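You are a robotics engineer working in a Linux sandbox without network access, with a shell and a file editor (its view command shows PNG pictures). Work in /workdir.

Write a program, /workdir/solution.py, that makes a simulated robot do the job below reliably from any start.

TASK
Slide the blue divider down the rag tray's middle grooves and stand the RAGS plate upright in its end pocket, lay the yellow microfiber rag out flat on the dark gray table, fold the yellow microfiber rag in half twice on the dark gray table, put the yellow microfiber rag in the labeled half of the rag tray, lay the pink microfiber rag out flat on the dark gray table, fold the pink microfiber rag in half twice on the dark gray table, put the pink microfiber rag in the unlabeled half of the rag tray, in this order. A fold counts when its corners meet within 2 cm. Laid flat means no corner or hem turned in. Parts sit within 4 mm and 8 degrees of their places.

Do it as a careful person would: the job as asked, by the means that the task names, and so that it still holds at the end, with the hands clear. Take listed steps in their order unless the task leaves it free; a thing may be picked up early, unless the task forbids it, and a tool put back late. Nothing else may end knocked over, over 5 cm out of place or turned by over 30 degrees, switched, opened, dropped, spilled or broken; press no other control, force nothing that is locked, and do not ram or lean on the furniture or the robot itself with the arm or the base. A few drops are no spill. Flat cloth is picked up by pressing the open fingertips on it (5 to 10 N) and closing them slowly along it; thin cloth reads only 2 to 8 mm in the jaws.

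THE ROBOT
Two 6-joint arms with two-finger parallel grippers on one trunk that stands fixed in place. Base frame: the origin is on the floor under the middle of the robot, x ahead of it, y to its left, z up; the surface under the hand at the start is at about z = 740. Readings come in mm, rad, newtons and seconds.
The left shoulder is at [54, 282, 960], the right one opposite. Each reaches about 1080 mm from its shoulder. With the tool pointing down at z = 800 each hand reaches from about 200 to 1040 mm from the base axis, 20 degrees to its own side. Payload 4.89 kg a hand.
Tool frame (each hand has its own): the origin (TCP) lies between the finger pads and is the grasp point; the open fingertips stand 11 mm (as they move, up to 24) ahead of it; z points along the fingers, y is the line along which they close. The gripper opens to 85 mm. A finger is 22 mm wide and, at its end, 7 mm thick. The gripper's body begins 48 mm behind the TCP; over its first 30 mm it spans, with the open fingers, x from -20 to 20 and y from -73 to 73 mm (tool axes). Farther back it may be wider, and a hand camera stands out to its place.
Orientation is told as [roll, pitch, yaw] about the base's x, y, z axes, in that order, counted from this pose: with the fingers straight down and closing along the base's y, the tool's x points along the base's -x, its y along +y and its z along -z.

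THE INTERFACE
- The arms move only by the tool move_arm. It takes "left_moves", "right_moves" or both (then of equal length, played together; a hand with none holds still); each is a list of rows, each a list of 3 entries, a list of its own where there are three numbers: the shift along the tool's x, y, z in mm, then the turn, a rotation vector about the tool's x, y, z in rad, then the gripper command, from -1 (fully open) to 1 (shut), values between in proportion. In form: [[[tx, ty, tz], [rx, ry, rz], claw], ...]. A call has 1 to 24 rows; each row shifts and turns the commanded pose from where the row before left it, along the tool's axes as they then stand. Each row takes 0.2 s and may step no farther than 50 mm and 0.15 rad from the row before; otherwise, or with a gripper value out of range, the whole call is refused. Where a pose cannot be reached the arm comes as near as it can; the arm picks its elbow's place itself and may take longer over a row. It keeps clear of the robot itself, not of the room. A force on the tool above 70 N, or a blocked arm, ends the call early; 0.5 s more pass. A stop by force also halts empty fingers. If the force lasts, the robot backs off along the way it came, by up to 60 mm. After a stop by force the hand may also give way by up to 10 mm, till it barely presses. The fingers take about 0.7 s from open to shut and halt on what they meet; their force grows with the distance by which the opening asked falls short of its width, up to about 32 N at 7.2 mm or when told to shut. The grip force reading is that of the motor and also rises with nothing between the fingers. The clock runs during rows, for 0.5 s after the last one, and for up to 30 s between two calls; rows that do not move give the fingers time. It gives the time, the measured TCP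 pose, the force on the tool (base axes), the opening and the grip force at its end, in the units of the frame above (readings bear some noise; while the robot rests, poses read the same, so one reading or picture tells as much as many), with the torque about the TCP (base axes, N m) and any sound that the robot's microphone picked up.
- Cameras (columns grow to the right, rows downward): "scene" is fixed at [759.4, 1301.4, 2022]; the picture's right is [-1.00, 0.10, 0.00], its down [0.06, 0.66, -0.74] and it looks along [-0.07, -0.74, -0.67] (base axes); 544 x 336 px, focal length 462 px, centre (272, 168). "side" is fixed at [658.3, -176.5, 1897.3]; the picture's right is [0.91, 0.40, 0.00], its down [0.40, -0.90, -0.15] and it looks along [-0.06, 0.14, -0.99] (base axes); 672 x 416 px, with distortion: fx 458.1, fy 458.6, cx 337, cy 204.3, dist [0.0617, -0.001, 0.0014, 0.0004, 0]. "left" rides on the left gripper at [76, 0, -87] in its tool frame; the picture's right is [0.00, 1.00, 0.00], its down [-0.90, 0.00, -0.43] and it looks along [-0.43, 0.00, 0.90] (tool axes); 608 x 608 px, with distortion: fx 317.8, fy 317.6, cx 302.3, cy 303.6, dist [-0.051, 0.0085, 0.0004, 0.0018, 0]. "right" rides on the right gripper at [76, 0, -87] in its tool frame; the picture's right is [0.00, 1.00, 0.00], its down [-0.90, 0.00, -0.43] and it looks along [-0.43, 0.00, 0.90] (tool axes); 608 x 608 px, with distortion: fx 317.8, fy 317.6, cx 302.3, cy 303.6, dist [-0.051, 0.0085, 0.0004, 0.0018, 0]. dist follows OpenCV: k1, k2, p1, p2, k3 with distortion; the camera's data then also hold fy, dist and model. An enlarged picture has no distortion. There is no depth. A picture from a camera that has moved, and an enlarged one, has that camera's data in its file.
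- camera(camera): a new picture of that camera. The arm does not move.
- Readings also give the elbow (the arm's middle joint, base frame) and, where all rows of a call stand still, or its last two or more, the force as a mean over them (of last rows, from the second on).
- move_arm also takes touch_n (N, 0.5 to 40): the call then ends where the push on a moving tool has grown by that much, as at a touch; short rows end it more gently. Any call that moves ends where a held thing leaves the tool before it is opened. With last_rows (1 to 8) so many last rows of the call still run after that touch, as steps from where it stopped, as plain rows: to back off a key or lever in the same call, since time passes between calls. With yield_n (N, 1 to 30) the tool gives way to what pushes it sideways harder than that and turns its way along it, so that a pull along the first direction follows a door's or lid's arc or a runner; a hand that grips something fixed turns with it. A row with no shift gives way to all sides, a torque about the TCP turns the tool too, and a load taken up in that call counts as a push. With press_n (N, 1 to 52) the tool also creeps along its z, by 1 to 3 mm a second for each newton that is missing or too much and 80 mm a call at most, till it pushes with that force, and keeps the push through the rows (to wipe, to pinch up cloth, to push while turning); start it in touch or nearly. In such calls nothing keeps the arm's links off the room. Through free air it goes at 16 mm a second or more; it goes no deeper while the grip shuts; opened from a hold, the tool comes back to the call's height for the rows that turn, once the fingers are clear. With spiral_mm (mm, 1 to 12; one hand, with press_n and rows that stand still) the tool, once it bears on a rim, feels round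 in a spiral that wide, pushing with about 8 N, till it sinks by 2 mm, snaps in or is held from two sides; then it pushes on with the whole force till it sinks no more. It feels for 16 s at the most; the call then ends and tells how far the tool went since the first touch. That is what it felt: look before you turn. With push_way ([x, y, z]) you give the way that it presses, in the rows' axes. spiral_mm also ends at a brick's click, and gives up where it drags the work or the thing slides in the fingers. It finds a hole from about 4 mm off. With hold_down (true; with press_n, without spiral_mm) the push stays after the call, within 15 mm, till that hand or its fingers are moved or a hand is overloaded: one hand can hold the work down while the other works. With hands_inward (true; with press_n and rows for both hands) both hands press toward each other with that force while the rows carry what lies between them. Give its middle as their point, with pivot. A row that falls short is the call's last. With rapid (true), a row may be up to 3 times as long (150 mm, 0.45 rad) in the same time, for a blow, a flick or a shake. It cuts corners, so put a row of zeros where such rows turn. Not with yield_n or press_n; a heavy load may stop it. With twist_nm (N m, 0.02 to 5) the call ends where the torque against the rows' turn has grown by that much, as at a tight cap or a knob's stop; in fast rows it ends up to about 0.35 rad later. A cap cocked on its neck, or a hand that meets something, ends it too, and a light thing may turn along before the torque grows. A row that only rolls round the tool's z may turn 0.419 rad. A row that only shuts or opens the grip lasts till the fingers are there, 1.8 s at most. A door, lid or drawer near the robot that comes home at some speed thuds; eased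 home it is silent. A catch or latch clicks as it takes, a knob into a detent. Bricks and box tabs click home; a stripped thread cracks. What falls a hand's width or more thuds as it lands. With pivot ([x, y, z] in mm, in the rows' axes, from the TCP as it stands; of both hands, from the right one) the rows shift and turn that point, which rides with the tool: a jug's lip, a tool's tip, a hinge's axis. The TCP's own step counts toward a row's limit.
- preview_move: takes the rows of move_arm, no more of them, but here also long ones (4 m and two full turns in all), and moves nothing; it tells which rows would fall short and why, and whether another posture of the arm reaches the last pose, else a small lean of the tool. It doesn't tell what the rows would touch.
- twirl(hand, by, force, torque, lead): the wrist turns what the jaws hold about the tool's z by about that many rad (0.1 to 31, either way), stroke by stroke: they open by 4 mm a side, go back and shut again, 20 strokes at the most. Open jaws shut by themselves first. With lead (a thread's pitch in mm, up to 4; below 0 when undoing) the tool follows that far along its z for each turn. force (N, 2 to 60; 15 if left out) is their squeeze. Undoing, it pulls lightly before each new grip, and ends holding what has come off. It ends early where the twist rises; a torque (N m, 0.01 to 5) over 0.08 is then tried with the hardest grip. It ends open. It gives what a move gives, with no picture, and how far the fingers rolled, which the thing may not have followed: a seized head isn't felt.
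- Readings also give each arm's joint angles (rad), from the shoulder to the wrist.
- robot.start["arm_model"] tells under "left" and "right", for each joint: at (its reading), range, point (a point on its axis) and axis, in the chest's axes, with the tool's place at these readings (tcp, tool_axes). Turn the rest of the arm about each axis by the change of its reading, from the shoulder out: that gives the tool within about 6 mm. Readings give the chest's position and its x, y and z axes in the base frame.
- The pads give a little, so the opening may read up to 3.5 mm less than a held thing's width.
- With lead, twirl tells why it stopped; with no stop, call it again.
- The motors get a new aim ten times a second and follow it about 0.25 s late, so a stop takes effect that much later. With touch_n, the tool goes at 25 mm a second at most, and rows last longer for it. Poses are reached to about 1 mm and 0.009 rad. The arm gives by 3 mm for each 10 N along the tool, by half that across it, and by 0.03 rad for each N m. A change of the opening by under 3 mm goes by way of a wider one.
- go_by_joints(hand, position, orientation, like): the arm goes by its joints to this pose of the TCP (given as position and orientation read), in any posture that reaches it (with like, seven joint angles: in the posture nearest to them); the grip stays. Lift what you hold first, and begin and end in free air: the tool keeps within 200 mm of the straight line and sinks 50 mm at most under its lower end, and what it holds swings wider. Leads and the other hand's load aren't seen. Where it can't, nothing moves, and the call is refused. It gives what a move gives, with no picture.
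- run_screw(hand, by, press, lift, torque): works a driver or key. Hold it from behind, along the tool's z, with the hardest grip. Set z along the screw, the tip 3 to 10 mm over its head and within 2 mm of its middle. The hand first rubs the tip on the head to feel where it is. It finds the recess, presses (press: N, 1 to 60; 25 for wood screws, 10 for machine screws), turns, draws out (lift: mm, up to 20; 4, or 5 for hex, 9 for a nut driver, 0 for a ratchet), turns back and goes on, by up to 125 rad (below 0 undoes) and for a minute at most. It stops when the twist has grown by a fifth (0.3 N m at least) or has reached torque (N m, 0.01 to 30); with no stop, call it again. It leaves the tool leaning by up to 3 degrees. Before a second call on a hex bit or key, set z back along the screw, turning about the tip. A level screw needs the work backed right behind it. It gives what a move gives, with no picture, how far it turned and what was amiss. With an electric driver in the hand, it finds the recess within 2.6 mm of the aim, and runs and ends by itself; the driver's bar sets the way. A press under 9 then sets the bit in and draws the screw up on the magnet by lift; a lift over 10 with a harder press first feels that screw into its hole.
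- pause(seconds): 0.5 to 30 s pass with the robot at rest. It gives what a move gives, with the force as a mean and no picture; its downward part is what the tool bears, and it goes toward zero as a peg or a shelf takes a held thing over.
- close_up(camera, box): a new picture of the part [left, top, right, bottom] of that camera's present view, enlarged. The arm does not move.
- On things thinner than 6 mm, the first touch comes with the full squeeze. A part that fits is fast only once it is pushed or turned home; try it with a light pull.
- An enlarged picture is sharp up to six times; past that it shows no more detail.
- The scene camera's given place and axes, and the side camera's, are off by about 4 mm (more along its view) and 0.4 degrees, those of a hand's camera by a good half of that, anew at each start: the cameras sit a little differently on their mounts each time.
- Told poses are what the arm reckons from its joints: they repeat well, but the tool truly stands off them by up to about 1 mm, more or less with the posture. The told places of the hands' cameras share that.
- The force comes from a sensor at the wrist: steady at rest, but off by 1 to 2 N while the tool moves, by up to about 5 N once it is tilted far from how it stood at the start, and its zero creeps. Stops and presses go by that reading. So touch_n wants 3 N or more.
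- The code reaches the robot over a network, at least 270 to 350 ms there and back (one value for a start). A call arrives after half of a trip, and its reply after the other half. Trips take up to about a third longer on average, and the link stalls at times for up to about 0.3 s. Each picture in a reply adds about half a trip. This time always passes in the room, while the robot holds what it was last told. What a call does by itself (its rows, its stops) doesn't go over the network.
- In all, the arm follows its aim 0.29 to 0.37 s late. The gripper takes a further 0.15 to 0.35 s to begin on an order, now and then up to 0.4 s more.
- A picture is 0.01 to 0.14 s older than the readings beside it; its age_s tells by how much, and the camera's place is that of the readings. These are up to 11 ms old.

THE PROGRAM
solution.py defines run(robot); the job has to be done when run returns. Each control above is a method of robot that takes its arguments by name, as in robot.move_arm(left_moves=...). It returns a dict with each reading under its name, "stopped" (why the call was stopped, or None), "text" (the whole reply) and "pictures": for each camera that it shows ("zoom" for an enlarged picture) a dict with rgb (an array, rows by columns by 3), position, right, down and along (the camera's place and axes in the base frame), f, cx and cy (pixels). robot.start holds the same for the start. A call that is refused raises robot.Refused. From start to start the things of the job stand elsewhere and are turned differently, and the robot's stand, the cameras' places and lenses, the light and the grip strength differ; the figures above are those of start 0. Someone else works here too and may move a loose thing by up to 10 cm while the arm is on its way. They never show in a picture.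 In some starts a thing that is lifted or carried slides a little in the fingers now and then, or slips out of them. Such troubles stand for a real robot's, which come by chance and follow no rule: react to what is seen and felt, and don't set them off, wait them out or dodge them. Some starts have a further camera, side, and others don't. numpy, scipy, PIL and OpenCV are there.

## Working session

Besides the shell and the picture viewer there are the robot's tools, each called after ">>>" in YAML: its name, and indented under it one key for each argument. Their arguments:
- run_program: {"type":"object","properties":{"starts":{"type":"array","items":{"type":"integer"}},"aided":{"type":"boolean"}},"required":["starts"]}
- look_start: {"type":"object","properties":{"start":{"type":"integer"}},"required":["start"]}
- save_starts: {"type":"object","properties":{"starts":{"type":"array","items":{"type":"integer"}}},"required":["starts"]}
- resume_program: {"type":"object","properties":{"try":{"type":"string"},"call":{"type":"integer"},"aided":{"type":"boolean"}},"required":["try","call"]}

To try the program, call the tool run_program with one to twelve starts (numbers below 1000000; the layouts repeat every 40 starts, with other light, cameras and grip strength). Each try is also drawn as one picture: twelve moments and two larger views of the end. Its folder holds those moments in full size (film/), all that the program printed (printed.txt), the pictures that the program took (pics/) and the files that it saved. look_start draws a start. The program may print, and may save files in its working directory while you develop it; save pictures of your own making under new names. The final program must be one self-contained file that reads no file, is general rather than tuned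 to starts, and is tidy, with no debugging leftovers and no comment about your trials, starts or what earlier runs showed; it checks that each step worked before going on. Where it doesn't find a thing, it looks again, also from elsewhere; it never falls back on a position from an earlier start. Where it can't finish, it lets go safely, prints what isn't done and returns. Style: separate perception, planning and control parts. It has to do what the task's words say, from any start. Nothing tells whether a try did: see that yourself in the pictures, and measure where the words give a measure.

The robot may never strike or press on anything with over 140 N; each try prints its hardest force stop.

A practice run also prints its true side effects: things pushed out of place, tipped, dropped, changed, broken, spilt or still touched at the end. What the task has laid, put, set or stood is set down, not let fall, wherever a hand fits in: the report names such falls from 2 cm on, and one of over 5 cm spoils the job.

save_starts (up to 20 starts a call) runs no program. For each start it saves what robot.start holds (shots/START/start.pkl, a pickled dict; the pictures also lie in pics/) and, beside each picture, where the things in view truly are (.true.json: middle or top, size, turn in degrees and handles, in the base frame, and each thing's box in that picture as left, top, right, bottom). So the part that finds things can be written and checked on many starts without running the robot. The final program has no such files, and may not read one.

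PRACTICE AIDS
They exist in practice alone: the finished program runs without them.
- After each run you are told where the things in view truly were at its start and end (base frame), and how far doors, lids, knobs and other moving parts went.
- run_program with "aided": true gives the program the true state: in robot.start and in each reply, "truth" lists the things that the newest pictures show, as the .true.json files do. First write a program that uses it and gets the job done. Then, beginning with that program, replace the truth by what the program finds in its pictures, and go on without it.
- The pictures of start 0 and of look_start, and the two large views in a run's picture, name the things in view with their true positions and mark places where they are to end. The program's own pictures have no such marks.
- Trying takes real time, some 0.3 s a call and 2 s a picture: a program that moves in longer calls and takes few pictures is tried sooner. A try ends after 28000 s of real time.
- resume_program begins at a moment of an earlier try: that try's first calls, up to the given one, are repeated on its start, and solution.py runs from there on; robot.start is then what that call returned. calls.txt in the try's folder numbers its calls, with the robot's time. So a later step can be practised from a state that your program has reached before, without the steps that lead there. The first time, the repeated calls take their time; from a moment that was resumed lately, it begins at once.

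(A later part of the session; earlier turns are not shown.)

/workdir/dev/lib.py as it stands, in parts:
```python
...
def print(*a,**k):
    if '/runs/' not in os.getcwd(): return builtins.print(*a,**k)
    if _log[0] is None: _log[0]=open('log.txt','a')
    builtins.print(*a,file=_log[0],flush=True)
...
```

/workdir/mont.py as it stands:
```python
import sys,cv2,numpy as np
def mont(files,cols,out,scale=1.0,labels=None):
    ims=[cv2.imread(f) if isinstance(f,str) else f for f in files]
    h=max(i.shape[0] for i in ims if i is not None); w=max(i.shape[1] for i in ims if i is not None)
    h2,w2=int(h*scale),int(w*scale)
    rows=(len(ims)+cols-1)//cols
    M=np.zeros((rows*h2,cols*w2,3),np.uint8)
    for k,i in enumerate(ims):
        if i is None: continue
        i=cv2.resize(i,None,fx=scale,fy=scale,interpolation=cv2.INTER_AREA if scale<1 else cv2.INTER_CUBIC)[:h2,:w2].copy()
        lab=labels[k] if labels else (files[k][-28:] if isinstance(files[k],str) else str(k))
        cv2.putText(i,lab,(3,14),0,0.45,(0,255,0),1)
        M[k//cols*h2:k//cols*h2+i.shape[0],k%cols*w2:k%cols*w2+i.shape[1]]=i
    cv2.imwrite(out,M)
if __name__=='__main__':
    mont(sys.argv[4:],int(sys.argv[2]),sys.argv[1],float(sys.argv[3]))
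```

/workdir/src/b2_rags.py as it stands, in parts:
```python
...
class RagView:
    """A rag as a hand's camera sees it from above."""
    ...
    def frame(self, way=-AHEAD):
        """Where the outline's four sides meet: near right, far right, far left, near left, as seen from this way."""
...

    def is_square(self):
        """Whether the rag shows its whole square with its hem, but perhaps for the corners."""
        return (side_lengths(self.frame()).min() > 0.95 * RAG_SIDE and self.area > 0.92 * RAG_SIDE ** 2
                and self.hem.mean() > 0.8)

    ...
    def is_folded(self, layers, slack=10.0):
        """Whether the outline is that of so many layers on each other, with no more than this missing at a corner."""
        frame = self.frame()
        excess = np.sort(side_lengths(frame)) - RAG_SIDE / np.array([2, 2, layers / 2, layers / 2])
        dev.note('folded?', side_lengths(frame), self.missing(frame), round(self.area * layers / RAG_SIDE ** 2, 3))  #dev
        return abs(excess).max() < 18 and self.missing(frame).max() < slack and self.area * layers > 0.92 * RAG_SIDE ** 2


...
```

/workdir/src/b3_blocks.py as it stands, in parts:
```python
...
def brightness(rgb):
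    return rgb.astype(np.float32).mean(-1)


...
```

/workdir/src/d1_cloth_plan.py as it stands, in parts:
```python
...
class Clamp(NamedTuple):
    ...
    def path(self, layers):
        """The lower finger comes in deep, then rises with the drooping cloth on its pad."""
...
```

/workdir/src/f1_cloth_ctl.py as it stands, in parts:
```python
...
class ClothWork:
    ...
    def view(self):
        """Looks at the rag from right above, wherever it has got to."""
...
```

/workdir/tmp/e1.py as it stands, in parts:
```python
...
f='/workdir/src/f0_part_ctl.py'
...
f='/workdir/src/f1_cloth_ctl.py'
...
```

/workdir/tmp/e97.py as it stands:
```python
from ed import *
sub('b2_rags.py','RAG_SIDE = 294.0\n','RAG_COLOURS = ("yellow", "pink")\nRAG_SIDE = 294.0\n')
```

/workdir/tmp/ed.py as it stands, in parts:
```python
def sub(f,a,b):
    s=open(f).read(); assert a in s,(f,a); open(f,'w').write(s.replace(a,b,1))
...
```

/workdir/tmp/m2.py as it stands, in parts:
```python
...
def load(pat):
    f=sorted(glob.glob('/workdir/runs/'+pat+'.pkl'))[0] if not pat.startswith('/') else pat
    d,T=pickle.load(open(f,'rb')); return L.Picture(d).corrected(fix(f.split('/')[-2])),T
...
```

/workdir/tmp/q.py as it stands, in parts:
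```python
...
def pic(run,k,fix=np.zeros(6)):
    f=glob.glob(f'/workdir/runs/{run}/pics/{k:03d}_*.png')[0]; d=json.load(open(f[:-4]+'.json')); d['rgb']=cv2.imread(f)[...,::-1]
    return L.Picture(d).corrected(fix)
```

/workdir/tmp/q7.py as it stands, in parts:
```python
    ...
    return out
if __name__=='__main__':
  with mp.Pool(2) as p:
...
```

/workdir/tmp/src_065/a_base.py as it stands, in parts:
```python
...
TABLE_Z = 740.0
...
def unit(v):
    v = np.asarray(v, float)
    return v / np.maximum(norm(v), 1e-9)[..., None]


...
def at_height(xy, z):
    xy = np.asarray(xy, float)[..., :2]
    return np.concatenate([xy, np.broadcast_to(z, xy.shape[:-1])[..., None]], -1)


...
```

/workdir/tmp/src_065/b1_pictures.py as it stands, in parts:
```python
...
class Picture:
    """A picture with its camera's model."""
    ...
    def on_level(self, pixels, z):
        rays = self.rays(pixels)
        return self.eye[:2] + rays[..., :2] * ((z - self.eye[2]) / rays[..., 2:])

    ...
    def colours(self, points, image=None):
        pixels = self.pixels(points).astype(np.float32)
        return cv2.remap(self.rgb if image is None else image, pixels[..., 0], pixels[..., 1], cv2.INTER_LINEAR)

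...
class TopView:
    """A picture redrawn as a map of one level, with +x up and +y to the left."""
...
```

```bash
cd /workdir; cat tmp/pm.py; ls runs/067_start31/pics | grep png | tail -40 | tr '\n' ' '; python3 - <<'E'
import cv2,glob,numpy as np
fs=[glob.glob(f'/workdir/runs/067_start31/pics/{k:03d}_*.png')[0] for k in (285,298,311,333)]
print(fs)
im=[cv2.resize(cv2.imread(f),(700,700)) for f in fs]
cv2.imwrite('/workdir/v/a.png',np.vstack([np.hstack(im[:2]),np.hstack(im[2:])]))
E
```

```text
import sys,glob,cv2,numpy as np,os
run,cols,scale,lo,hi=sys.argv[1],int(sys.argv[2]),float(sys.argv[3]),int(sys.argv[4]),int(sys.argv[5]); kind=sys.argv[6] if len(sys.argv)>6 else ''
fs=[f for f in sorted(glob.glob(f'/workdir/runs/{run}/pics/*.png'),key=lambda f:int(os.path.basename(f).split('_')[0])) if lo<=int(os.path.basename(f).split('_')[0])<=hi and kind in os.path.basename(f)]
S=int(608*scale); ims=[]
for f in fs:
    im=cv2.resize(cv2.imread(f),(S,S),interpolation=cv2.INTER_AREA); cv2.putText(im,os.path.basename(f)[:-4],(3,14),0,0.45,(0,255,0),1); ims.append(im)
while len(ims)%cols: ims.append(np.zeros((S,S,3),np.uint8))
cv2.imwrite('/workdir/v/a.png',np.vstack([np.hstack(ims[i:i+cols]) for i in range(0,len(ims),cols)])); print(len(fs))
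199_zoom.png 207_left.png 208_zoom.png 215_left.png 216_zoom.png 222_right.png 228_right.png 230_left.png 232_left.png 233_zoom.png 243_left.png 244_zoom.png 251_left.png 253_zoom.png 271_left.png 272_zoom.png 275_left.png 277_right.png 284_left.png 285_zoom.png 292_left.png 293_right.png 297_left.png 298_zoom.png 300_left.png 303_right.png 310_left.png 311_zoom.png 318_left.png 319_zoom.png 326_left.png 327_right.png 332_left.png 333_zoom.png 340_left.png 341_zoom.png 348_left.png 349_zoom.png 355_right.png 360_right.png ['/workdir/runs/067_start31/pics/285_zoom.png', '/workdir/runs/067_start31/pics/298_zoom.png', '/workdir/runs/067_start31/pics/311_zoom.png', '/workdir/runs/067_start31/pics/333_zoom.png']
```

View /workdir/v/a.png

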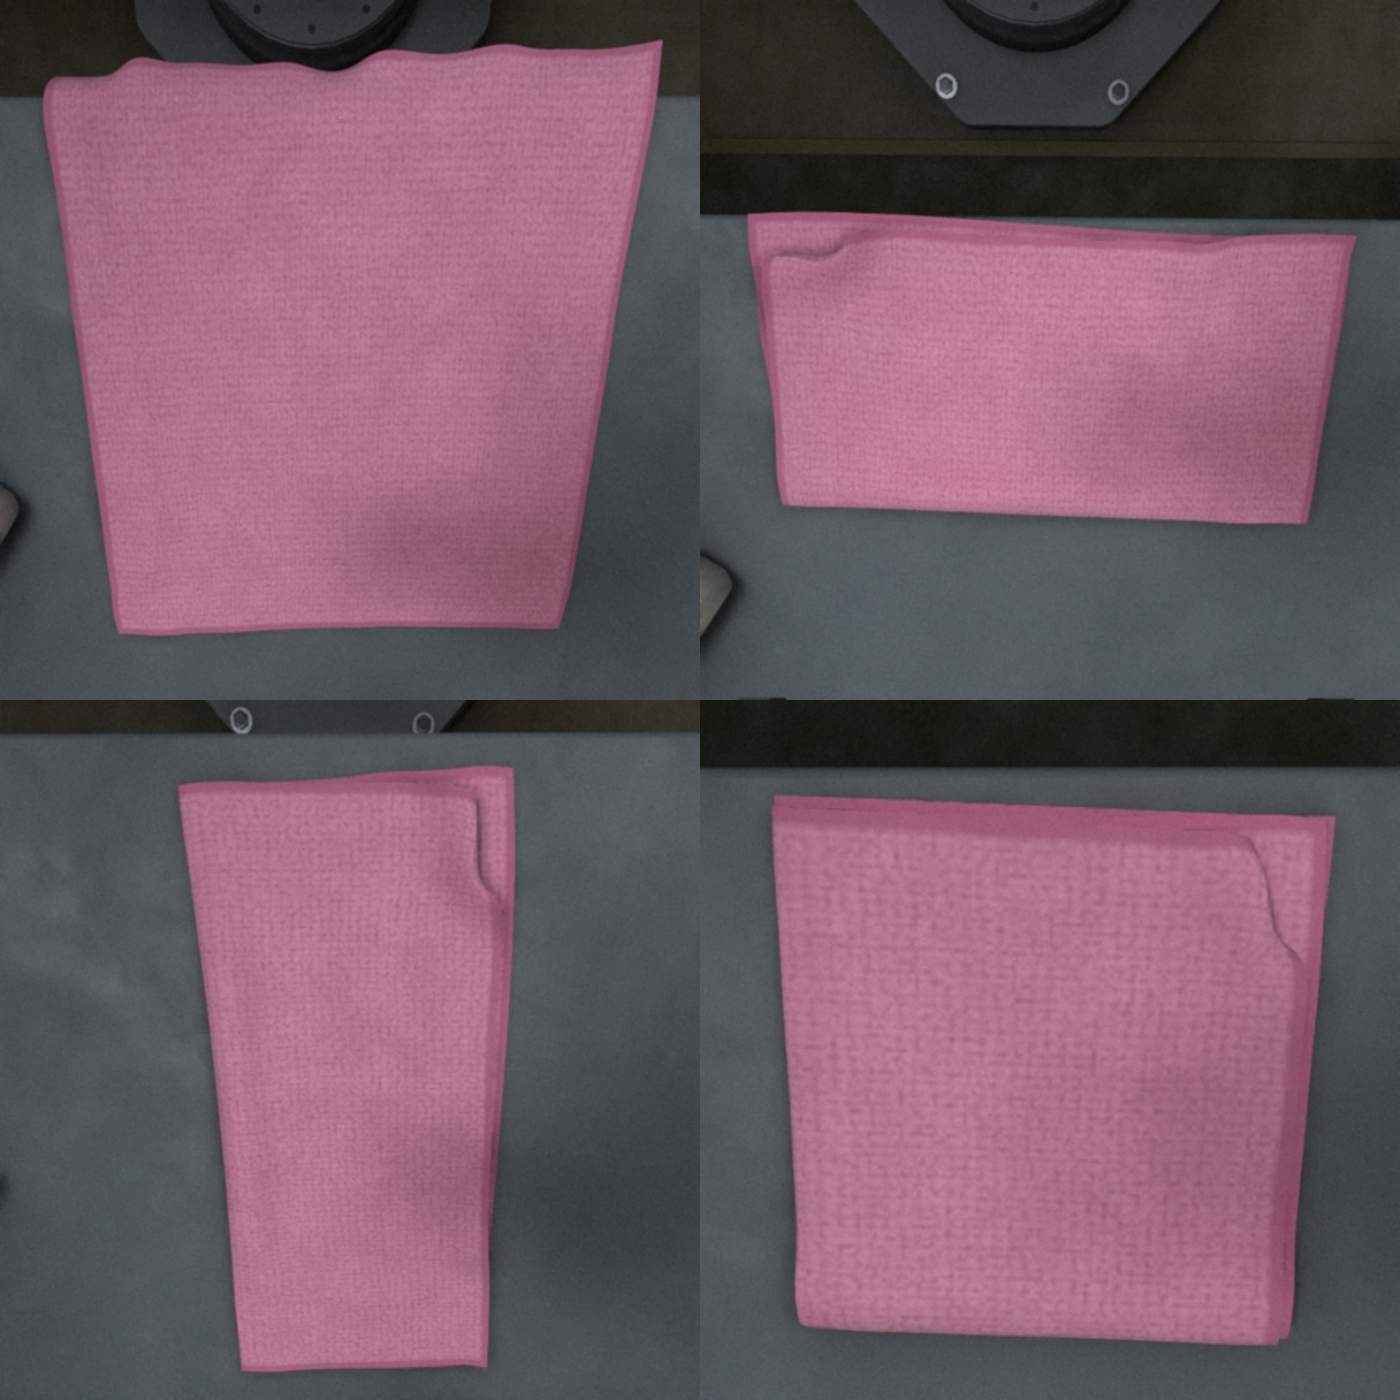

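```bash
cd /workdir; cat dev/jm.py; grep -n "def keep" -A16 dev/*.py | head -40; grep -n "def folded" -A14 dev/*.py; ls runs/064_start60/*.pkl | xargs -n1 basename | tr '\n' ' '; ls runs/*/*fold_[YP].pkl | wc -l; ls runs | cut -d_ -f1 | sort -u | tail -30 | tr '\n' ' '
```

```text
import sys,glob,cv2; sys.path.insert(0,'/workdir')
from mont import mont
cols,scale=int(sys.argv[1]),float(sys.argv[2]); fs=[f for p in sys.argv[3:] for f in sorted(glob.glob('/workdir/runs/'+p+'.jpg'))]
mont([cv2.resize(cv2.imread(f),(608,608)) for f in fs],cols,'/workdir/v/a.png',scale,[f.split('start')[1][:-4] for f in fs])
dev/devlog.py:23:def keep(name,colour=None):
dev/devlog.py-24-    if not live: return
dev/devlog.py-25-    count[0]+=1; nm=f'{count[0]:02d}_{name}'
dev/devlog.py-26-    pickle.dump((robot.pic,dict(truth)),open(nm+'.pkl','wb')); cv2.imwrite(nm+'.jpg',robot.pic['rgb'][...,::-1])
dev/devlog.py-27-    t=truth.get(f'{colour} microfiber rag')
dev/devlog.py-28-    if t:
dev/devlog.py-29-        oc=seen[name]=np.array(t['own_corners']); d=np.linalg.norm(oc[:,None]-oc[None],axis=-1)
dev/devlog.py-30-        note('TOP',n,nm,t['lies_open'],int(t['top_z']),str(oc.astype(int).tolist()).replace(' ',''),'sides',[int(d[i,i-1]) for i in range(4)],'max',int(d.max()))
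dev/devlog.py-31-    else: note('TOP',n,nm)
dev/devlog.py-32-def snap(arms,name,colour='yellow',hands=('left','right')):
dev/devlog.py-33-    p=np.mean([arms.pose(h).point for h in hands],0); P=arms.look.__func__.__globals__['Picture']
dev/devlog.py-34-    sc=P((robot.start if 'scene' in robot.start.get('pictures',{}) else scene_start())['pictures']['scene']); arms.look('scene',sc.box_round([p+d for d in([0,0,30],[0,0,-170],[120,0,0],[-120,0,0],[0,140,-80],[0,-140,-80])])); keep(name,colour)
dev/devlog.py-35-def layout(): return {t['name']:t for t in pickle.load(open(f'/workdir/shots/{n%40}/truth.pkl','rb'))}
dev/devlog.py-36-def ticket(name='/workdir/tmp/ticket'):
dev/devlog.py-37-    import fcntl
dev/devlog.py-38-    with open(name,'r+') as f:
dev/devlog.py-39-        fcntl.flock(f,fcntl.LOCK_EX); k=int(f.read() or 0); f.seek(0); f.write(str(k+1)); f.truncate()
dev/devlog.py:64:def folded(W,layers):
dev/devlog.py-65-    if has(W): result(f'F{layers}',(pairs if layers==1 else stack)(corners(W.colour)),W.loose or '')
dev/devlog.py-66-def stowed(W,reach,off): result('TRAY',stack(corners(W.colour)).split()[-1] if has(W) else '',int(reach),off.round())
dev/devlog.py-67-def laid(W): result('laid',stack(corners(W.colour)).split()[-1] if has(W) else '')
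dev/devlog.py-68-def mishap(W): pass
dev/devlog.py-69-def in_hand(arms,part):
dev/devlog.py-70-    t=truth.get('label plate' if part.name=='plate' else 'tray divider'); p=arms.pose('right')
dev/devlog.py-71-    return t and ((np.array(t['centre'])-p.point)@p.axes).round(1)
01_holder.pkl 02_see_divider.pkl 03_gripped.pkl 04_hover.pkl 05_seated.pkl 06_see_plate.pkl 07_gripped.pkl 08_hover.pkl 09_righted.pkl 10_seated.pkl 11_park_P.pkl 12_park_P.pkl 13_both.pkl 14_layflat_Y.pkl 15_layflat_Y.pkl 16_layflat_Y.pkl 17_layflat_Y.pkl 18_rise_Y.pkl 19_rise_Y.pkl 20_toedge_Y.pkl 21_free_Y.pkl 22_free_Y.pkl 23_fold_Y.pkl 24_rise_Y.pkl 25_rise_Y.pkl 26_toedge_Y.pkl 27_toedge_Y.pkl 28_free_Y.pkl 29_free_Y.pkl 30_fold_Y.pkl 31_toedge_Y.pkl 32_toedge_Y.pkl 33_hanging.pkl 34_tray_Y.pkl 35_layflat_P.pkl 36_layflat_P.pkl 37_layflat_P.pkl 38_layflat_P.pkl 39_layflat_P.pkl 40_rise_P.pkl 41_rise_P.pkl 42_toedge_P.pkl 43_free_P.pkl 44_free_P.pkl 45_fold_P.pkl 46_rise_P.pkl 47_rise_P.pkl 48_toedge_P.pkl 49_toedge_P.pkl 50_free_P.pkl 51_free_P.pkl 52_fold_P.pkl 53_toedge_P.pkl 54_toedge_P.pkl 55_hanging.pkl 56_tray_P.pkl 284
038 039 040 041 042 043 044 045 046 047 048 049 050 051 052 053 054 055 056 057 058 059 060 061 062 063 064 065 066 067 
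```

```bash
cd /workdir/tmp; cat > q8.py <<'E'
from q import *
import pickle, multiprocessing as mp
def view_of(p,colour):
    m=p.on_level(p.size/2,742); return L.RagView(p,colour,m)
def step(view,depth=9,zone=62):
    top=L.TopView(view.picture,view.centroid,190,grain=0.5)
    g=np.log(cv2.GaussianBlur(L.brightness(top.rgb),(0,0),1.0)+2)
    dark=cv2.morphologyEx(g,cv2.MORPH_BLACKHAT,np.ones((11,11)))
    out=[];crops=[]
    fr=view.frame()
    for i,c in enumerate(fr):
        a,b=L.unit(fr[i-1]-c),L.unit(fr[(i+1)%4]-c)
        u=np.arange(0,zone,0.5); P=c+u[:,None,None]*a+u[None,:,None]*b
        px=(top.half-(P-top.middle)/top.grain)[...,::-1].astype(np.float32)
        d=cv2.remap(dark,px[...,0],px[...,1],1); im=cv2.remap(top.rgb,px[...,0],px[...,1],1)
        k=int(depth*2); dd=d[k:,k:]
        out.append(float(np.clip(dd-0.10,0,None).sum()/4)); crops.append(im)
    return out,crops
def one(job):
    name,p,colour=job
    try:
        p=L.Picture(pickle.load(open(p,'rb'))[0]) if isinstance(p,str) else pic(*p)
        v=view_of(p,colour)
        lay=2 if v.is_folded(2) else 4 if v.is_folded(4) else 0
        if not lay: return None
        s,c=step(v); i=int(np.argmax(s)); return name,lay,s[i],c[i]
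    except Exception as e: return None
if __name__=='__main__':
    jobs=[(f.split('runs/')[1].replace('_start','/')[:-4],f,'yellow' if f[-5]=='Y' else 'pink') for f in sorted(glob.glob('/workdir/runs/*/*fold_[YP].pkl')) if int(f.split('runs/')[1][:3])>=45]
    jobs+=[(f'31/{k}',('067_start31',k),'pink') for k in (298,311,319,333)]
    with mp.Pool(2) as p: R=[r for r in p.map(one,jobs) if r]
    pickle.dump(R,open('q8.pkl','wb'))
    R.sort(key=lambda r:-r[2]); print(len(R)); ims=[]
    for r in R[:40]:
        im=cv2.resize(r[3][...,::-1].copy(),(186,186)); cv2.putText(im,r[0][:14],(2,165),0,0.45,(0,0,0),1);cv2.putText(im,f'{r[1]} {r[2]:.1f}',(2,182),0,0.5,(0,0,0),1); ims.append(im)
    cv2.imwrite('/workdir/v/a.png',np.vstack([np.hstack(ims[i:i+8]) for i in range(0,40,8)]))
E
time python3 q8.py
```

```text
158
real	0m38.008s
user	1m2.576s
sys	0m8.779s
```

View /workdir/v/a.png

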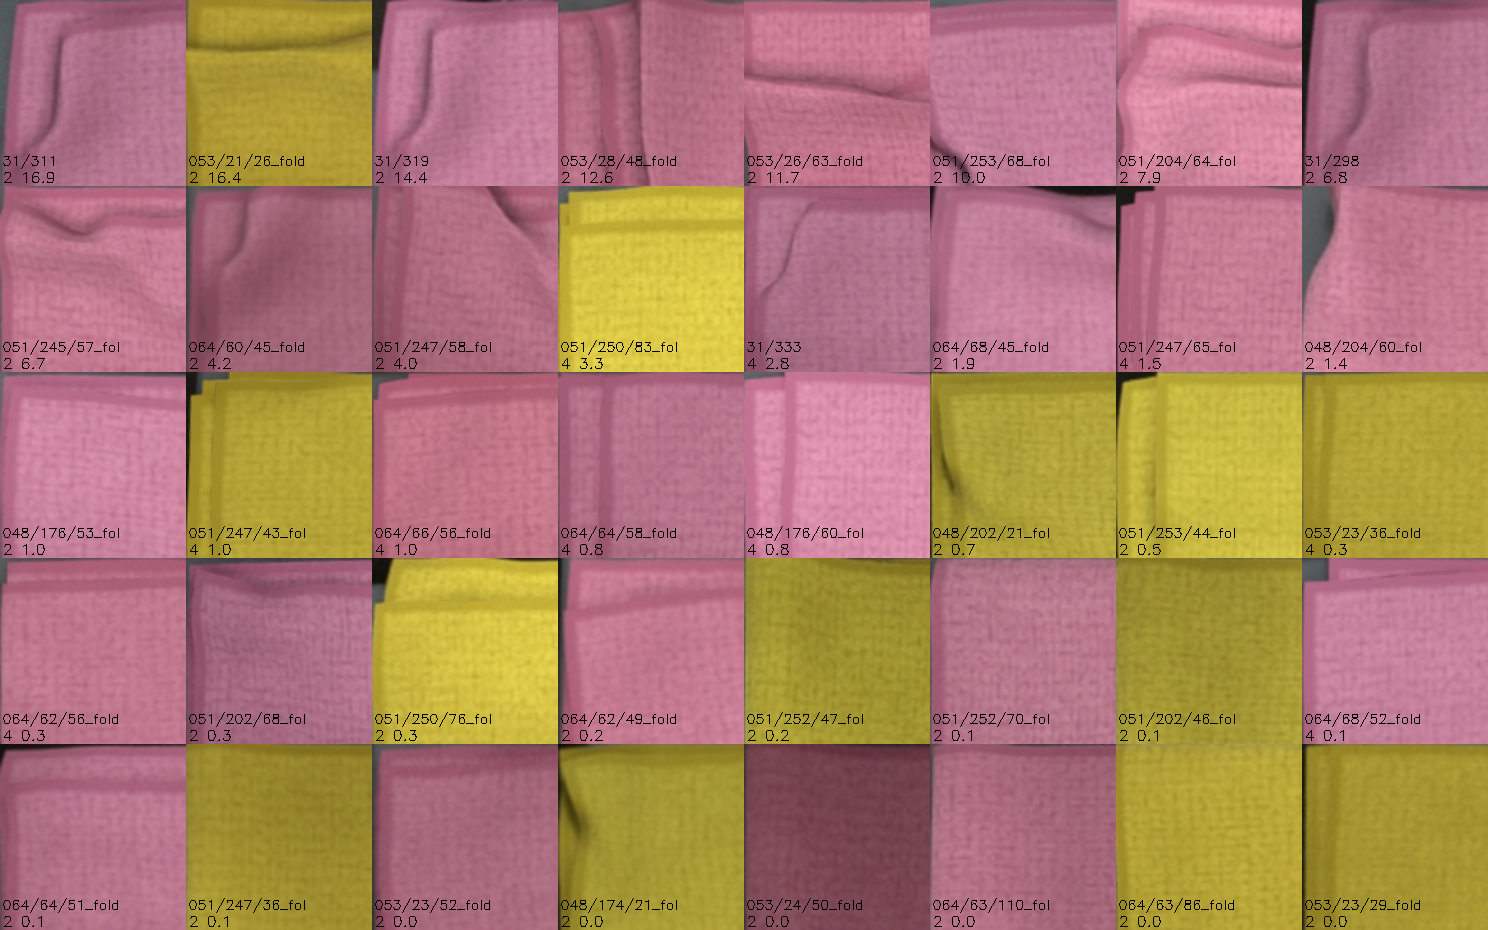

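```bash
cd /workdir; cat > tmp/e99.py <<'E'
from ed import *
sub('b2_rags.py','''    def is_square(self):''','''    def tuck(self):
        """How much shadow line, at the worst corner, shows an upper layer's corner turned under. A pleat runs on."""
        frame, run = self.frame(), np.arange(0, 90, 0.5)
        inner, outer = np.minimum.outer(run, run), np.maximum.outer(run, run)
        weights = ((inner > 9) & (inner < 40)) * (1.0 * (outer < 48) - (outer > 56))
        scores = []
        for before, corner, after in zip(np.roll(frame, 1, 0), frame, np.roll(frame, -1, 0)):
            points = corner + run[:, None, None] * unit(before - corner) + run[:, None] * unit(after - corner)
            light = self.picture.colours(at_height(points, TABLE_Z + 2))[..., 0].astype(np.float32)
            lines = cv2.morphologyEx(np.log(cv2.GaussianBlur(light, (0, 0), 1) + 2), cv2.MORPH_BLACKHAT, np.ones((11, 11)))
            scores.append((weights * np.maximum(lines - 0.07, 0)).sum() / 4)
        return max(scores)

    def is_square(self):''')
E
cd src; PYTHONPATH=../tmp python3 ../tmp/e99.py; cd ../tmp; python3 - <<'E'
s=open('q8.py').read()
s=s.replace("s,c=step(v); i=int(np.argmax(s)); return name,lay,s[i],c[i]","s,c=step(v); i=int(np.argmax(s)); return name,lay,v.tuck(),c[i]").replace(">=45",">=38").replace("R[:40]","R[:24]").replace("range(0,40,8)","range(0,24,8)")
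open('q8.py','w').write(s)
E
time python3 q8.py
```

```text
252
real	0m59.789s
user	1m41.005s
sys	0m12.072s
```

View /workdir/v/a.png

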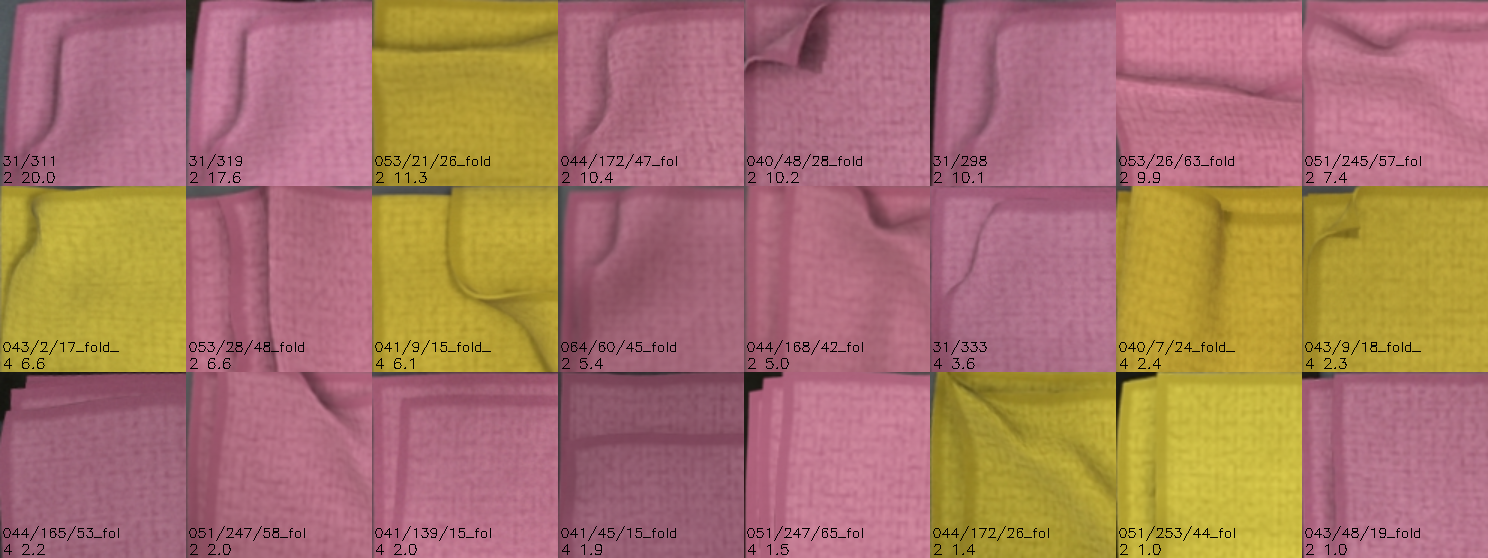

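```bash
cd /workdir; grep -l "corners don't meet" runs/*/log.txt | tr '\n' ' '; for f in $(grep -l "corners don't meet" runs/0[45-6]*/log.txt | tail -8); do echo "== $f"; grep -n -A70 "corners don't meet" $f | grep -E "RETRY|draw |flat\?|folded\?|TROUBLE" | cut -c1-150 | head -24; done; sed -n 1,22p dev/devlog.py; sed -n 40,62p dev/devlog.py
```

```text
runs/051_start253/log.txt == runs/051_start253/log.txt
491:RETRY go_on the rag's corners don't meet
494-flat? [150.7 149.5 152.1 161.7] [ 1.9  1.   0.4 11.1] 0.271 0.5
502-flat? [150.3 149.6 151.4 161.3] [ 2.1  1.2  0.5 10.9] 0.27 0.51
503-draw 1.96 308 [-156.1 -139.9] 107 107 0.84 False False 0
512-flat? [162.3 148.7 149.6 151.3] [10.9  1.2  1.1  1.1] 0.269 0.52
513-draw 2.1 307 [  -2.3 -208.7] 107 107 0.01 False True 0
521-flat? [165.2 141.4 147.4 150.2] [11.8  0.2  2.6  3.2] 0.262 0.53
522-draw 2.06 314 [ 142.4 -166.8] 103 103 -0.71 False False 0
530-flat? [167.9 142.1 147.9 151.9] [12.4  0.7  2.7  2.4] 0.267 0.54
531-draw 2.12 315 [   5.8 -219.3] 105 105 -0.03 False True 0
539-flat? [145.7 149.7 153.7 189.3] [ 3.9  2.4  5.5 25.5] 0.283 0.54
540-draw 1.96 208 [ -12.7 -186.9] 24 24 0.07 False True 0
549-flat? [245.1 152.9 168.4 231.9] [71.2  3.8 21.2  6.5] 0.353 0.52
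557-flat? [246.9 153.4 160.7 235.1] [73.3  1.5 20.5  0.3] 0.351 0.52
558-draw 2.12 334 [ -33.2 -260.9] 78 78 0.13 True True 0
import os,re,time,pickle,cv2,sys,numpy as np
n=int((re.findall(r'start(\d+)',os.getcwd()) or [0])[0]); live='runs/' in os.getcwd()
var=n//40; opt={}; seen={}; truth={}; _f=[None]; count=[0]; robot=None
np.set_printoptions(precision=1,suppress=True,linewidth=200)
def note(*a):
    if _f[0] is None: _f[0]=open('log.txt','a') if 'runs' in os.getcwd() else sys.stdout
    print(*a,file=_f[0],flush=True)
def moved(arms,paths,rows,why,options):
    r=arms.reading; f=sys._getframe(2)
    while f.f_code.co_name in('move','must','go','rise'): f=f.f_back
    ex=[l for l in r['text'].split('\n') if not re.match(r'(left_|right_|chest|clock|left joints|right joints|stops so far|hardest press)',l)]
    note(f"[{r['clock']:.1f} #{robot.calls}] {f.f_code.co_name}:{f.f_lineno} n={rows}",*options,*[f"{h[0]} {np.round(r[h+'_position']).astype(int).tolist()} F{r[h+'_ft_force']} w{r[h+'_gripper_width']}" for h in paths],*[e[:170] for e in ex])
class Spy:
    def __init__(s,r):
        global robot
        s.r=r; s.start=r.start; s.Refused=r.Refused; s.calls=0; robot=s; truth.update({t['name']:t for t in r.start.get('truth',[])})
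    def __getattr__(s,k):
        def call(**kw):
            s.calls+=1; out=getattr(s.r,k)(**kw); truth.update({t['name']:t for t in out.get('truth',[])})
            if out.get('pictures'): s.pic=list(out['pictures'].values())[0]
            return out
        return call
    return k
def scene_start(): return pickle.load(open(f'/workdir/shots/{n%40}/start.pkl','rb'))
def corners(colour='yellow'): return np.array(truth[f'{colour} microfiber rag']['own_corners'])
def result(*a):
    if live:
        with open('../../tmp/results.txt','a') as f: print(os.path.basename(os.getcwd()),*a,file=f)

def cached(run,name):
    import glob
    return pickle.load(open(glob.glob(f'/workdir/runs/{run}/*_{name}.pkl')[0],'rb'))
def spread(c): return int(np.linalg.norm(c[:,None]-c[None],axis=-1).max())
def rel(c): return str((c-c.mean(0)).round().astype(int).tolist()).replace(' ','')

def caller(): return sys._getframe(2).f_code.co_name.replace('_','')[:10]

def pairs(c):
    c=c.astype(float); d=lambda i,j:np.linalg.norm((c[i]-c[j])[:2]); i=min((1,2,3),key=lambda j:d(0,j)); out=[]
    for a,b in sorted([(0,i),tuple(k for k in (1,2,3) if k!=i)],key=lambda p:c[p[0],1]):
        a,b=(a,b) if c[a,2]>c[b,2] else (b,a); out.append((c[a]-c[b]).astype(int).tolist())
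    return str(out).replace(' ','')
def stack(c):
    c=c[np.argsort(c[:,2])]; return str((c[1:]-c[0]).astype(int).tolist()).replace(' ','')+f' xy{spread(c[:,:2])}/{spread(c)}'
def has(W): return f'{W.colour} microfiber rag' in truth
```

```bash
cd /workdir; sed -n '491,$p' runs/051_start253/log.txt | grep -E "RETRY|draw |flat\?|folded\?|TROUBLE" | cut -c1-150 | tail -n +14; grep -c . runs/051_start253/log.txt; tail -3 runs/051_start253/printed.txt; grep -n "doubled\|True$" -l runs/0[56]*/log.txt | head -20; for r in 34 36 38; do echo; echo $r; ls runs/067_start$r/pics/*.png | wc -l; done; grep -n "camera\|close_up" runs/067_start31/calls.txt | tail -42 | head -16 | cut -c1-120
```

```text
flat? [246.9 153.4 160.7 235.1] [73.3  1.5 20.5  0.3] 0.351 0.52
draw 2.12 334 [ -33.2 -260.9] 78 78 0.13 True True 0
flat? [214.5 264.8 129.3  22.4] [ 2.6 66.7 30.3 14.4] 0.19 0.19
flat? [232.  153.8 127.4 158.5] [6.4 0.9 1.3 2.7] 0.317 0.27
flat? [240.8 157.6 198.4 149.7] [ 0.4  0.2  1.5 10. ] 0.385 0.5
flat? [240.6 160.7 195.8 149.2] [ 0.8  2.2  1.4 10.1] 0.385 0.5
draw 1.72 342 [-147.2 -188.4] 116 116 0.66 False True True
flat? [256.7 156.9 185.  140.4] [0.9 4.4 1.3 0.8] 0.376 0.47
draw 1.76 327 [ -20.7 -245.9] 105 105 0.08 False True True
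flat? [142.2 268.4 161.3 188.2] [2.1 1.5 0.8 1.8] 0.385 0.45
flat? [143.2 271.9 164.4 188.8] [3.  0.4 2.  1.7] 0.389 0.45
draw 1.7 329 [ -12.6 -243.1] 107 107 0.05 False True True
flat? [139.4 279.5 169.2 187.1] [0.9 1.  0.4 0.6] 0.394 0.44
flat? [282.1 171.8 188.5 140.7] [0.3 0.5 0.8 1.6] 0.399 0.45
draw 1.58 329 [ -31.6 -241.9] 107 107 0.13 False True True
flat? [136.3 267.6 169.1 184.6] [0.8 4.9 0.3 4.7] 0.385 0.44
flat? [138.  275.7 176.6 184.1] [1.4 4.9 0.8 2.8] 0.396 0.44
draw 1.61 185 [-107.4 -149.8] 4 4 0.62 False True True
flat? [138.  272.9 173.2 189. ] [0.3 4.2 0.6 5.3] 0.397 0.45
draw 1.68 189 [  -4.4 -188.4] 4 4 0.02 True True True
flat? [172.8 259.4 162.  287.9] [61.  18.7  7.1 32.8] 0.474 0.42
draw 1.79 194 [ -37.4 -189.1] 5 5 0.2 False True True
flat? [165.3 252.6 170.1 304.9] [54.2 16.5  2.2 42.2] 0.479 0.42
draw 1.7 197 [  -8.2 -195.9] 3 3 0.04 False True True
flat? [161.7 253.8 172.7 303.5] [50.4 17.8  2.3 44.6] 0.479 0.42
draw 1.78 198 [  -5.3 -197.3] 2 2 0.03 True True True
flat? [207.9 141.6 177.3 106.8] [3.  0.7 3.2 3.6] 0.255 0.36
draw 1.38 141 [  40.7 -129.5] 14 14 -0.3 False True True
RETRY go_on the rag does not come to lie flat
flat? [221.2 134.  192.   92.8] [3.4 8.3 9.6 0.4] 0.284 0.56
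flat? [238.4 124.9 189.  127.3] [23.2  3.9  7.1  2.2] 0.303 0.58
draw 1.6 162 [  68.8 -136.6] 18 18 -0.47 False True 0
flat? [236.5 129.7 169.3 139.4] [25.3  8.6  8.3  0.8] 0.306 0.59
draw 1.24 377 [187.7 -99.4] 142 142 -1.08 False False 0
flat? [150.  168.7 120.3 228.2] [12.1  5.6  0.9 21.9] 0.298 0.58
draw 1.39 368 [   3.3 -205.7] 139 139 -0.02 False True 0
flat? [173.6 308.7 106.3 250.2] [ 2.9  7.2 15.9 24.3] 0.428 0.57
draw 1.84 300 [ -26.6 -268.8] 48 48 0.1 False True 0
flat? [229.4 219.7 209.9 354.5] [22.5 27.8 18.8 55.5] 0.636 0.49
draw 1.51 318 [ -10.1 -302.7] 43 43 0.03 True True 0
flat? [107.9 324.4 282.1 299.2] [3.8 1.5 8.8 7.1] 0.659 0.62
draw 3.26 293 [ 143.6 -254.2] 6 6 -0.51 False True False
flat? [100.3 335.9 291.5 297.2] [0.2 2.4 3.1 5. ] 0.67 0.67
draw 3.22 294 [  -2.8 -292.8] 3 3 0.01 True True False
flat? [296.9 295.3 298.5 295.4] [4.4 1.  0.8 2.4] 1.019 1.0
folded? [148.  303.8 151.3 295.8] [0.4 0.3 0.4 2.9] 1.04
folded? [151.1 149.7 150.4 152. ] [0.7 1.8 2.  3.6] 1.056
folded? [147.9 150.5 154.4 152.1] [3.9 1.7 2.3 4.5] 1.056
940
runs/051_start163/log.txt
runs/051_start174/log.txt
runs/051_start204/log.txt
runs/051_start245/log.txt
runs/051_start250/log.txt
runs/051_start253/log.txt
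runs/053_start27/log.txt
runs/053_start28/log.txt

34
285

36
130

38
135
159:159 322.5 s camera
163:163 331.2 s camera
164:164 331.8 s close_up
171:171 345.9 s camera
172:172 346.5 s close_up
179:179 358.1 s camera
180:180 358.6 s close_up
185:185 374.1 s camera
190:190 388.8 s camera
192:192 391.6 s camera
194:194 394.4 s camera
195:195 395.0 s close_up
204:204 413.9 s camera
205:205 414.5 s close_up
212:212 428.5 s camera
213:213 429.0 s close_up
```

```bash
cd /workdir; python3 tmp/pm.py 067_start34 10 0.25 0 2000 zoom
```

```text
26
```

View /workdir/v/a.png

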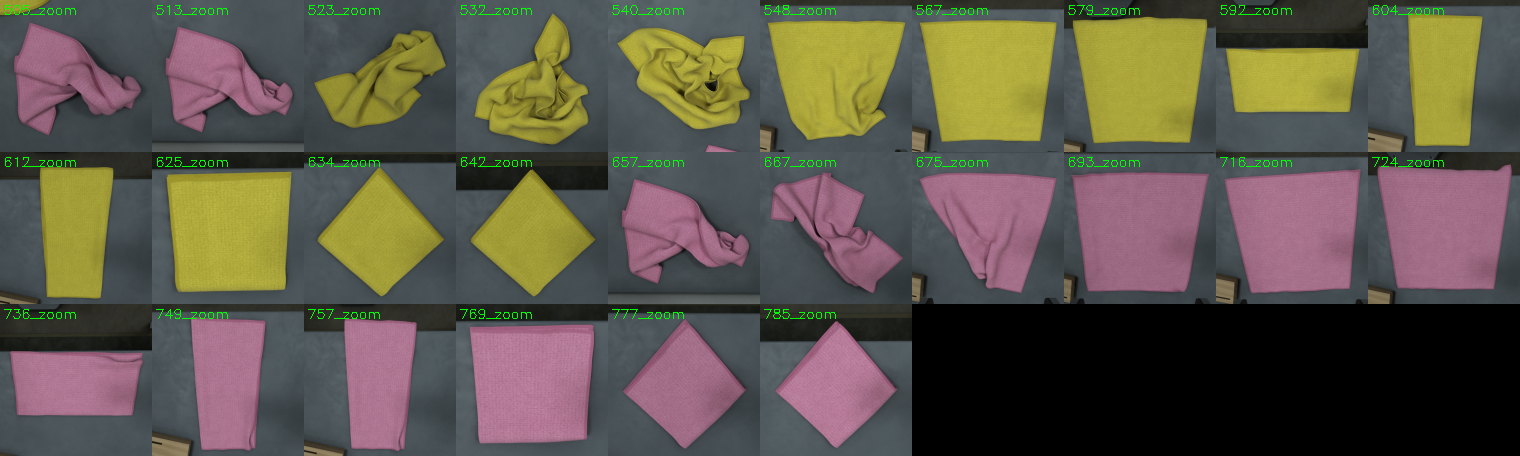

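```bash
cd /workdir/tmp; cat > q9.py <<'E'
from q import *
import pickle, multiprocessing as mp, re
def one(job):
    name,p,colour=job
    try:
        p=L.Picture(pickle.load(open(p,'rb'))[0]) if isinstance(p,str) else pic(*p)
        v=L.RagView(p,colour,p.on_level(p.size/2,742))
        if v.area<0.85*294**2: return None
        fr=v.frame(); res=[]
        for c,o,far in ((fr[0],fr[3],fr[1]),(fr[3],fr[0],fr[2])):
            a=L.unit(o-c); b=L.unit(far-c)
            run=(v.outline-c)@a; dep=(v.outline-c)@b
            m=(run>7)&(run<30)&(dep<25)
            u=np.arange(-15,75,0.5); P=c+u[:,None,None]*b+u[None,:,None]*a
            res.append((float(v.hem[m].mean()),float(dep[m].mean()),p.colours(L.at_height(P,742))))
        return (name,*min(res,key=lambda r:r[0]))
    except Exception as e: return None
if __name__=='__main__':
    jobs=[]
    for d in sorted(glob.glob('/workdir/runs/*')):
        if int(os.path.basename(d)[:3])<40: continue
        fs=sorted(glob.glob(d+'/*.pkl'),key=lambda f:int(os.path.basename(f).split('_')[0]))
        for f,g in zip(fs,fs[1:]):
            if 'toedge' in f and 'free' in g: jobs.append((f.split('runs/')[1].replace('_start','/')[:-4],f,'yellow' if f[-5]=='Y' else 'pink'))
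    jobs+=[(f'31/{k}',('067_start31',k),'pink') for k in (285,)]
    with mp.Pool(2) as p: R=[r for r in p.map(one,jobs) if r]
    R.sort(key=lambda r:r[1]); print(len(R)); ims=[]
    for r in R[:24]:
        im=cv2.resize(r[3][...,::-1].copy(),(186,186)); cv2.putText(im,r[0][:14],(2,165),0,0.45,(0,0,0),1);cv2.putText(im,f'{r[1]:.2f} {r[2]:.1f}',(32,182),0,0.5,(0,0,0),1); ims.append(im)
    cv2.imwrite('/workdir/v/a.png',np.vstack([np.hstack(ims[i:i+8]) for i in range(0,24,8)]))
E
time python3 q9.py
```

```text
98
real	0m32.253s
user	0m53.732s
sys	0m7.188s
```

View /workdir/v/a.png

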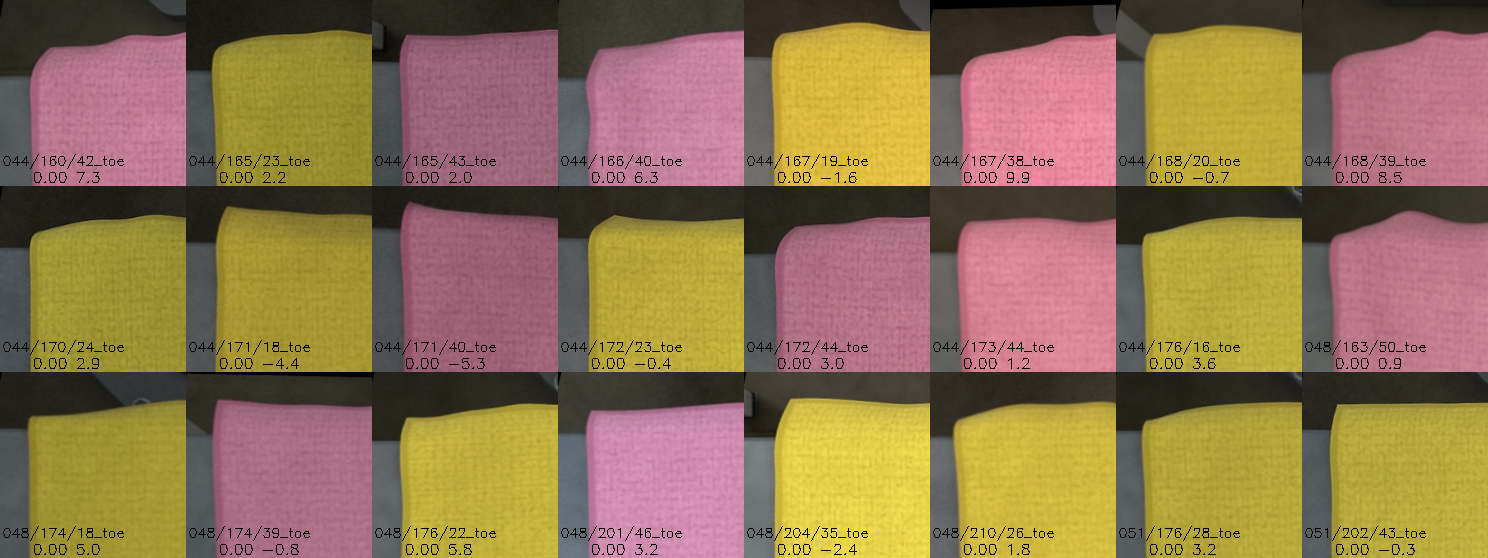

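```bash
cd /workdir; for r in 064_start60 044_start172 064_start61 064_start62 064_start64 064_start65; do echo $r; grep -E "fold:[0-9]+" runs/$r/log.txt | grep -oE "fold:[0-9]+|w[0-9.]+" | tr '\n' ' '; echo; done; python3 - <<'E'
import cv2,glob,numpy as np
fs=[glob.glob(f'/workdir/runs/067_start31/pics/{k:03d}_*.png')[0] for k in (292,293)]+sorted(glob.glob('/workdir/runs/064_start60/4[34]_free*.jpg'))+sorted(glob.glob('/workdir/runs/044_start172/4[56]_free*.jpg'))
print(fs)
im=[cv2.resize(cv2.imread(f),(500,500)) for f in fs]
cv2.imwrite('/workdir/v/a.png',np.vstack([np.hstack(im[::2]),np.hstack(im[1::2])]))
E
```

```text
064_start60
fold:2286 w1.6 w1.6 fold:2287 w1.6 w1.6 fold:2287 w1.6 w1.6 fold:2293 w1.6 w1.6 fold:2294 w34.0 w34.0 fold:2286 w2.4 w2.4 fold:2287 w2.4 w2.4 fold:2287 w2.4 w2.4 fold:2293 w2.4 w2.4 fold:2294 w33.6 w34.0 fold:2286 w1.6 w2.4 fold:2287 w1.6 w2.4 fold:2287 w1.6 w2.4 fold:2293 w1.6 w2.4 fold:2294 w34.4 w34.4 fold:2286 w2.8 w2.4 fold:2287 w2.8 w2.4 fold:2287 w2.8 w2.4 fold:2293 w2.8 w2.4 fold:2294 w34.0 w34.0 
044_start172
fold:1773 w2.4 w2.0 fold:1774 w2.4 w2.0 fold:1774 w2.4 w2.0 fold:1780 w2.4 w2.0 fold:1781 w34.0 w34.4 fold:1773 w2.8 w2.8 fold:1774 w2.8 w2.8 fold:1774 w2.8 w2.8 fold:1780 w2.8 w2.8 fold:1781 w34.0 w34.0 fold:1773 w2.0 w2.4 fold:1774 w2.0 w2.4 fold:1774 w2.0 w2.4 fold:1780 w2.0 w2.4 fold:1781 w34.0 w33.5 fold:1773 w2.8 w2.8 fold:1774 w2.8 w2.8 fold:1774 w2.8 w2.8 fold:1780 w2.8 w2.4 fold:1781 w34.4 w34.0 
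064_start61
fold:2286 w1.6 w1.9 fold:2287 w1.6 w1.6 fold:2287 w1.6 w1.6 fold:2293 w1.6 w1.6 fold:2294 w34.6 w33.9 fold:2286 w2.6 w2.9 fold:2287 w2.6 w2.9 fold:2287 w2.6 w2.9 fold:2293 w2.6 w2.9 fold:2294 w34.6 w34.6 fold:2286 w1.9 w1.9 fold:2287 w1.9 w1.9 fold:2287 w1.9 w1.9 fold:2293 w1.9 w1.9 fold:2294 w33.6 w33.9 fold:2286 w2.6 w2.9 fold:2287 w2.9 w2.9 fold:2287 w2.6 w2.9 fold:2293 w2.6 w2.9 fold:2294 w33.6 w34.6 
064_start62
fold:2286 w1.6 w2.0 fold:2287 w1.6 w2.0 fold:2287 w1.6 w2.0 fold:2293 w1.6 w1.6 fold:2294 w33.5 w34.1 fold:2286 w2.3 w2.3 fold:2287 w2.3 w2.3 fold:2287 w2.3 w2.3 fold:2293 w2.3 w2.3 fold:2294 w34.5 w33.5 fold:2286 w1.6 w2.0 fold:2287 w1.6 w2.0 fold:2287 w1.6 w2.0 fold:2293 w1.6 w2.0 fold:2294 w34.5 w34.5 fold:2286 w2.9 w2.3 fold:2287 w2.9 w2.3 fold:2287 w2.9 w2.3 fold:2293 w2.9 w2.3 fold:2294 w33.5 w33.5 
064_start64
fold:2286 w1.9 w1.9 fold:2287 w1.9 w1.9 fold:2287 w1.9 w1.9 fold:2293 w1.9 w1.9 fold:2294 w34.6 w33.9 fold:2286 w2.9 w2.9 fold:2287 w2.9 w2.9 fold:2287 w2.9 w2.9 fold:2293 w2.9 w2.9 fold:2294 w33.6 w33.9 fold:2286 w2.6 w1.9 fold:2287 w2.6 w1.9 fold:2287 w1.9 w1.9 fold:2293 w1.9 w1.9 fold:2294 w33.9 w34.6 fold:2286 w2.9 w2.9 fold:2287 w2.9 w2.9 fold:2287 w2.9 w2.9 fold:2293 w2.9 w2.9 fold:2294 w33.9 w33.9 
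064_start65
fold:2286 w1.6 w1.6 fold:2287 w1.6 w1.6 fold:2287 w1.6 w1.6 fold:2293 w1.6 w1.6 fold:2294 w34.0 w34.0 fold:2286 w2.9 w2.3 fold:2287 w2.9 w2.3 fold:2287 w2.9 w2.3 fold:2293 w2.3 w2.3 fold:2294 w34.4 w33.7 fold:2286 w1.6 w1.6 fold:2287 w1.6 w1.6 fold:2287 w1.6 w1.6 fold:2293 w1.6 w1.6 fold:2294 w34.0 w33.7 fold:2286 w2.3 w2.3 fold:2287 w2.3 w2.3 fold:2287 w2.3 w2.3 fold:2293 w2.3 w2.3 fold:2294 w34.4 w34.0 
['/workdir/runs/067_start31/pics/292_left.png', '/workdir/runs/067_start31/pics/293_right.png', '/workdir/runs/064_start60/43_free_P.jpg', '/workdir/runs/064_start60/44_free_P.jpg', '/workdir/runs/044_start172/45_free_P.jpg', '/workdir/runs/044_start172/46_free_P.jpg']
```

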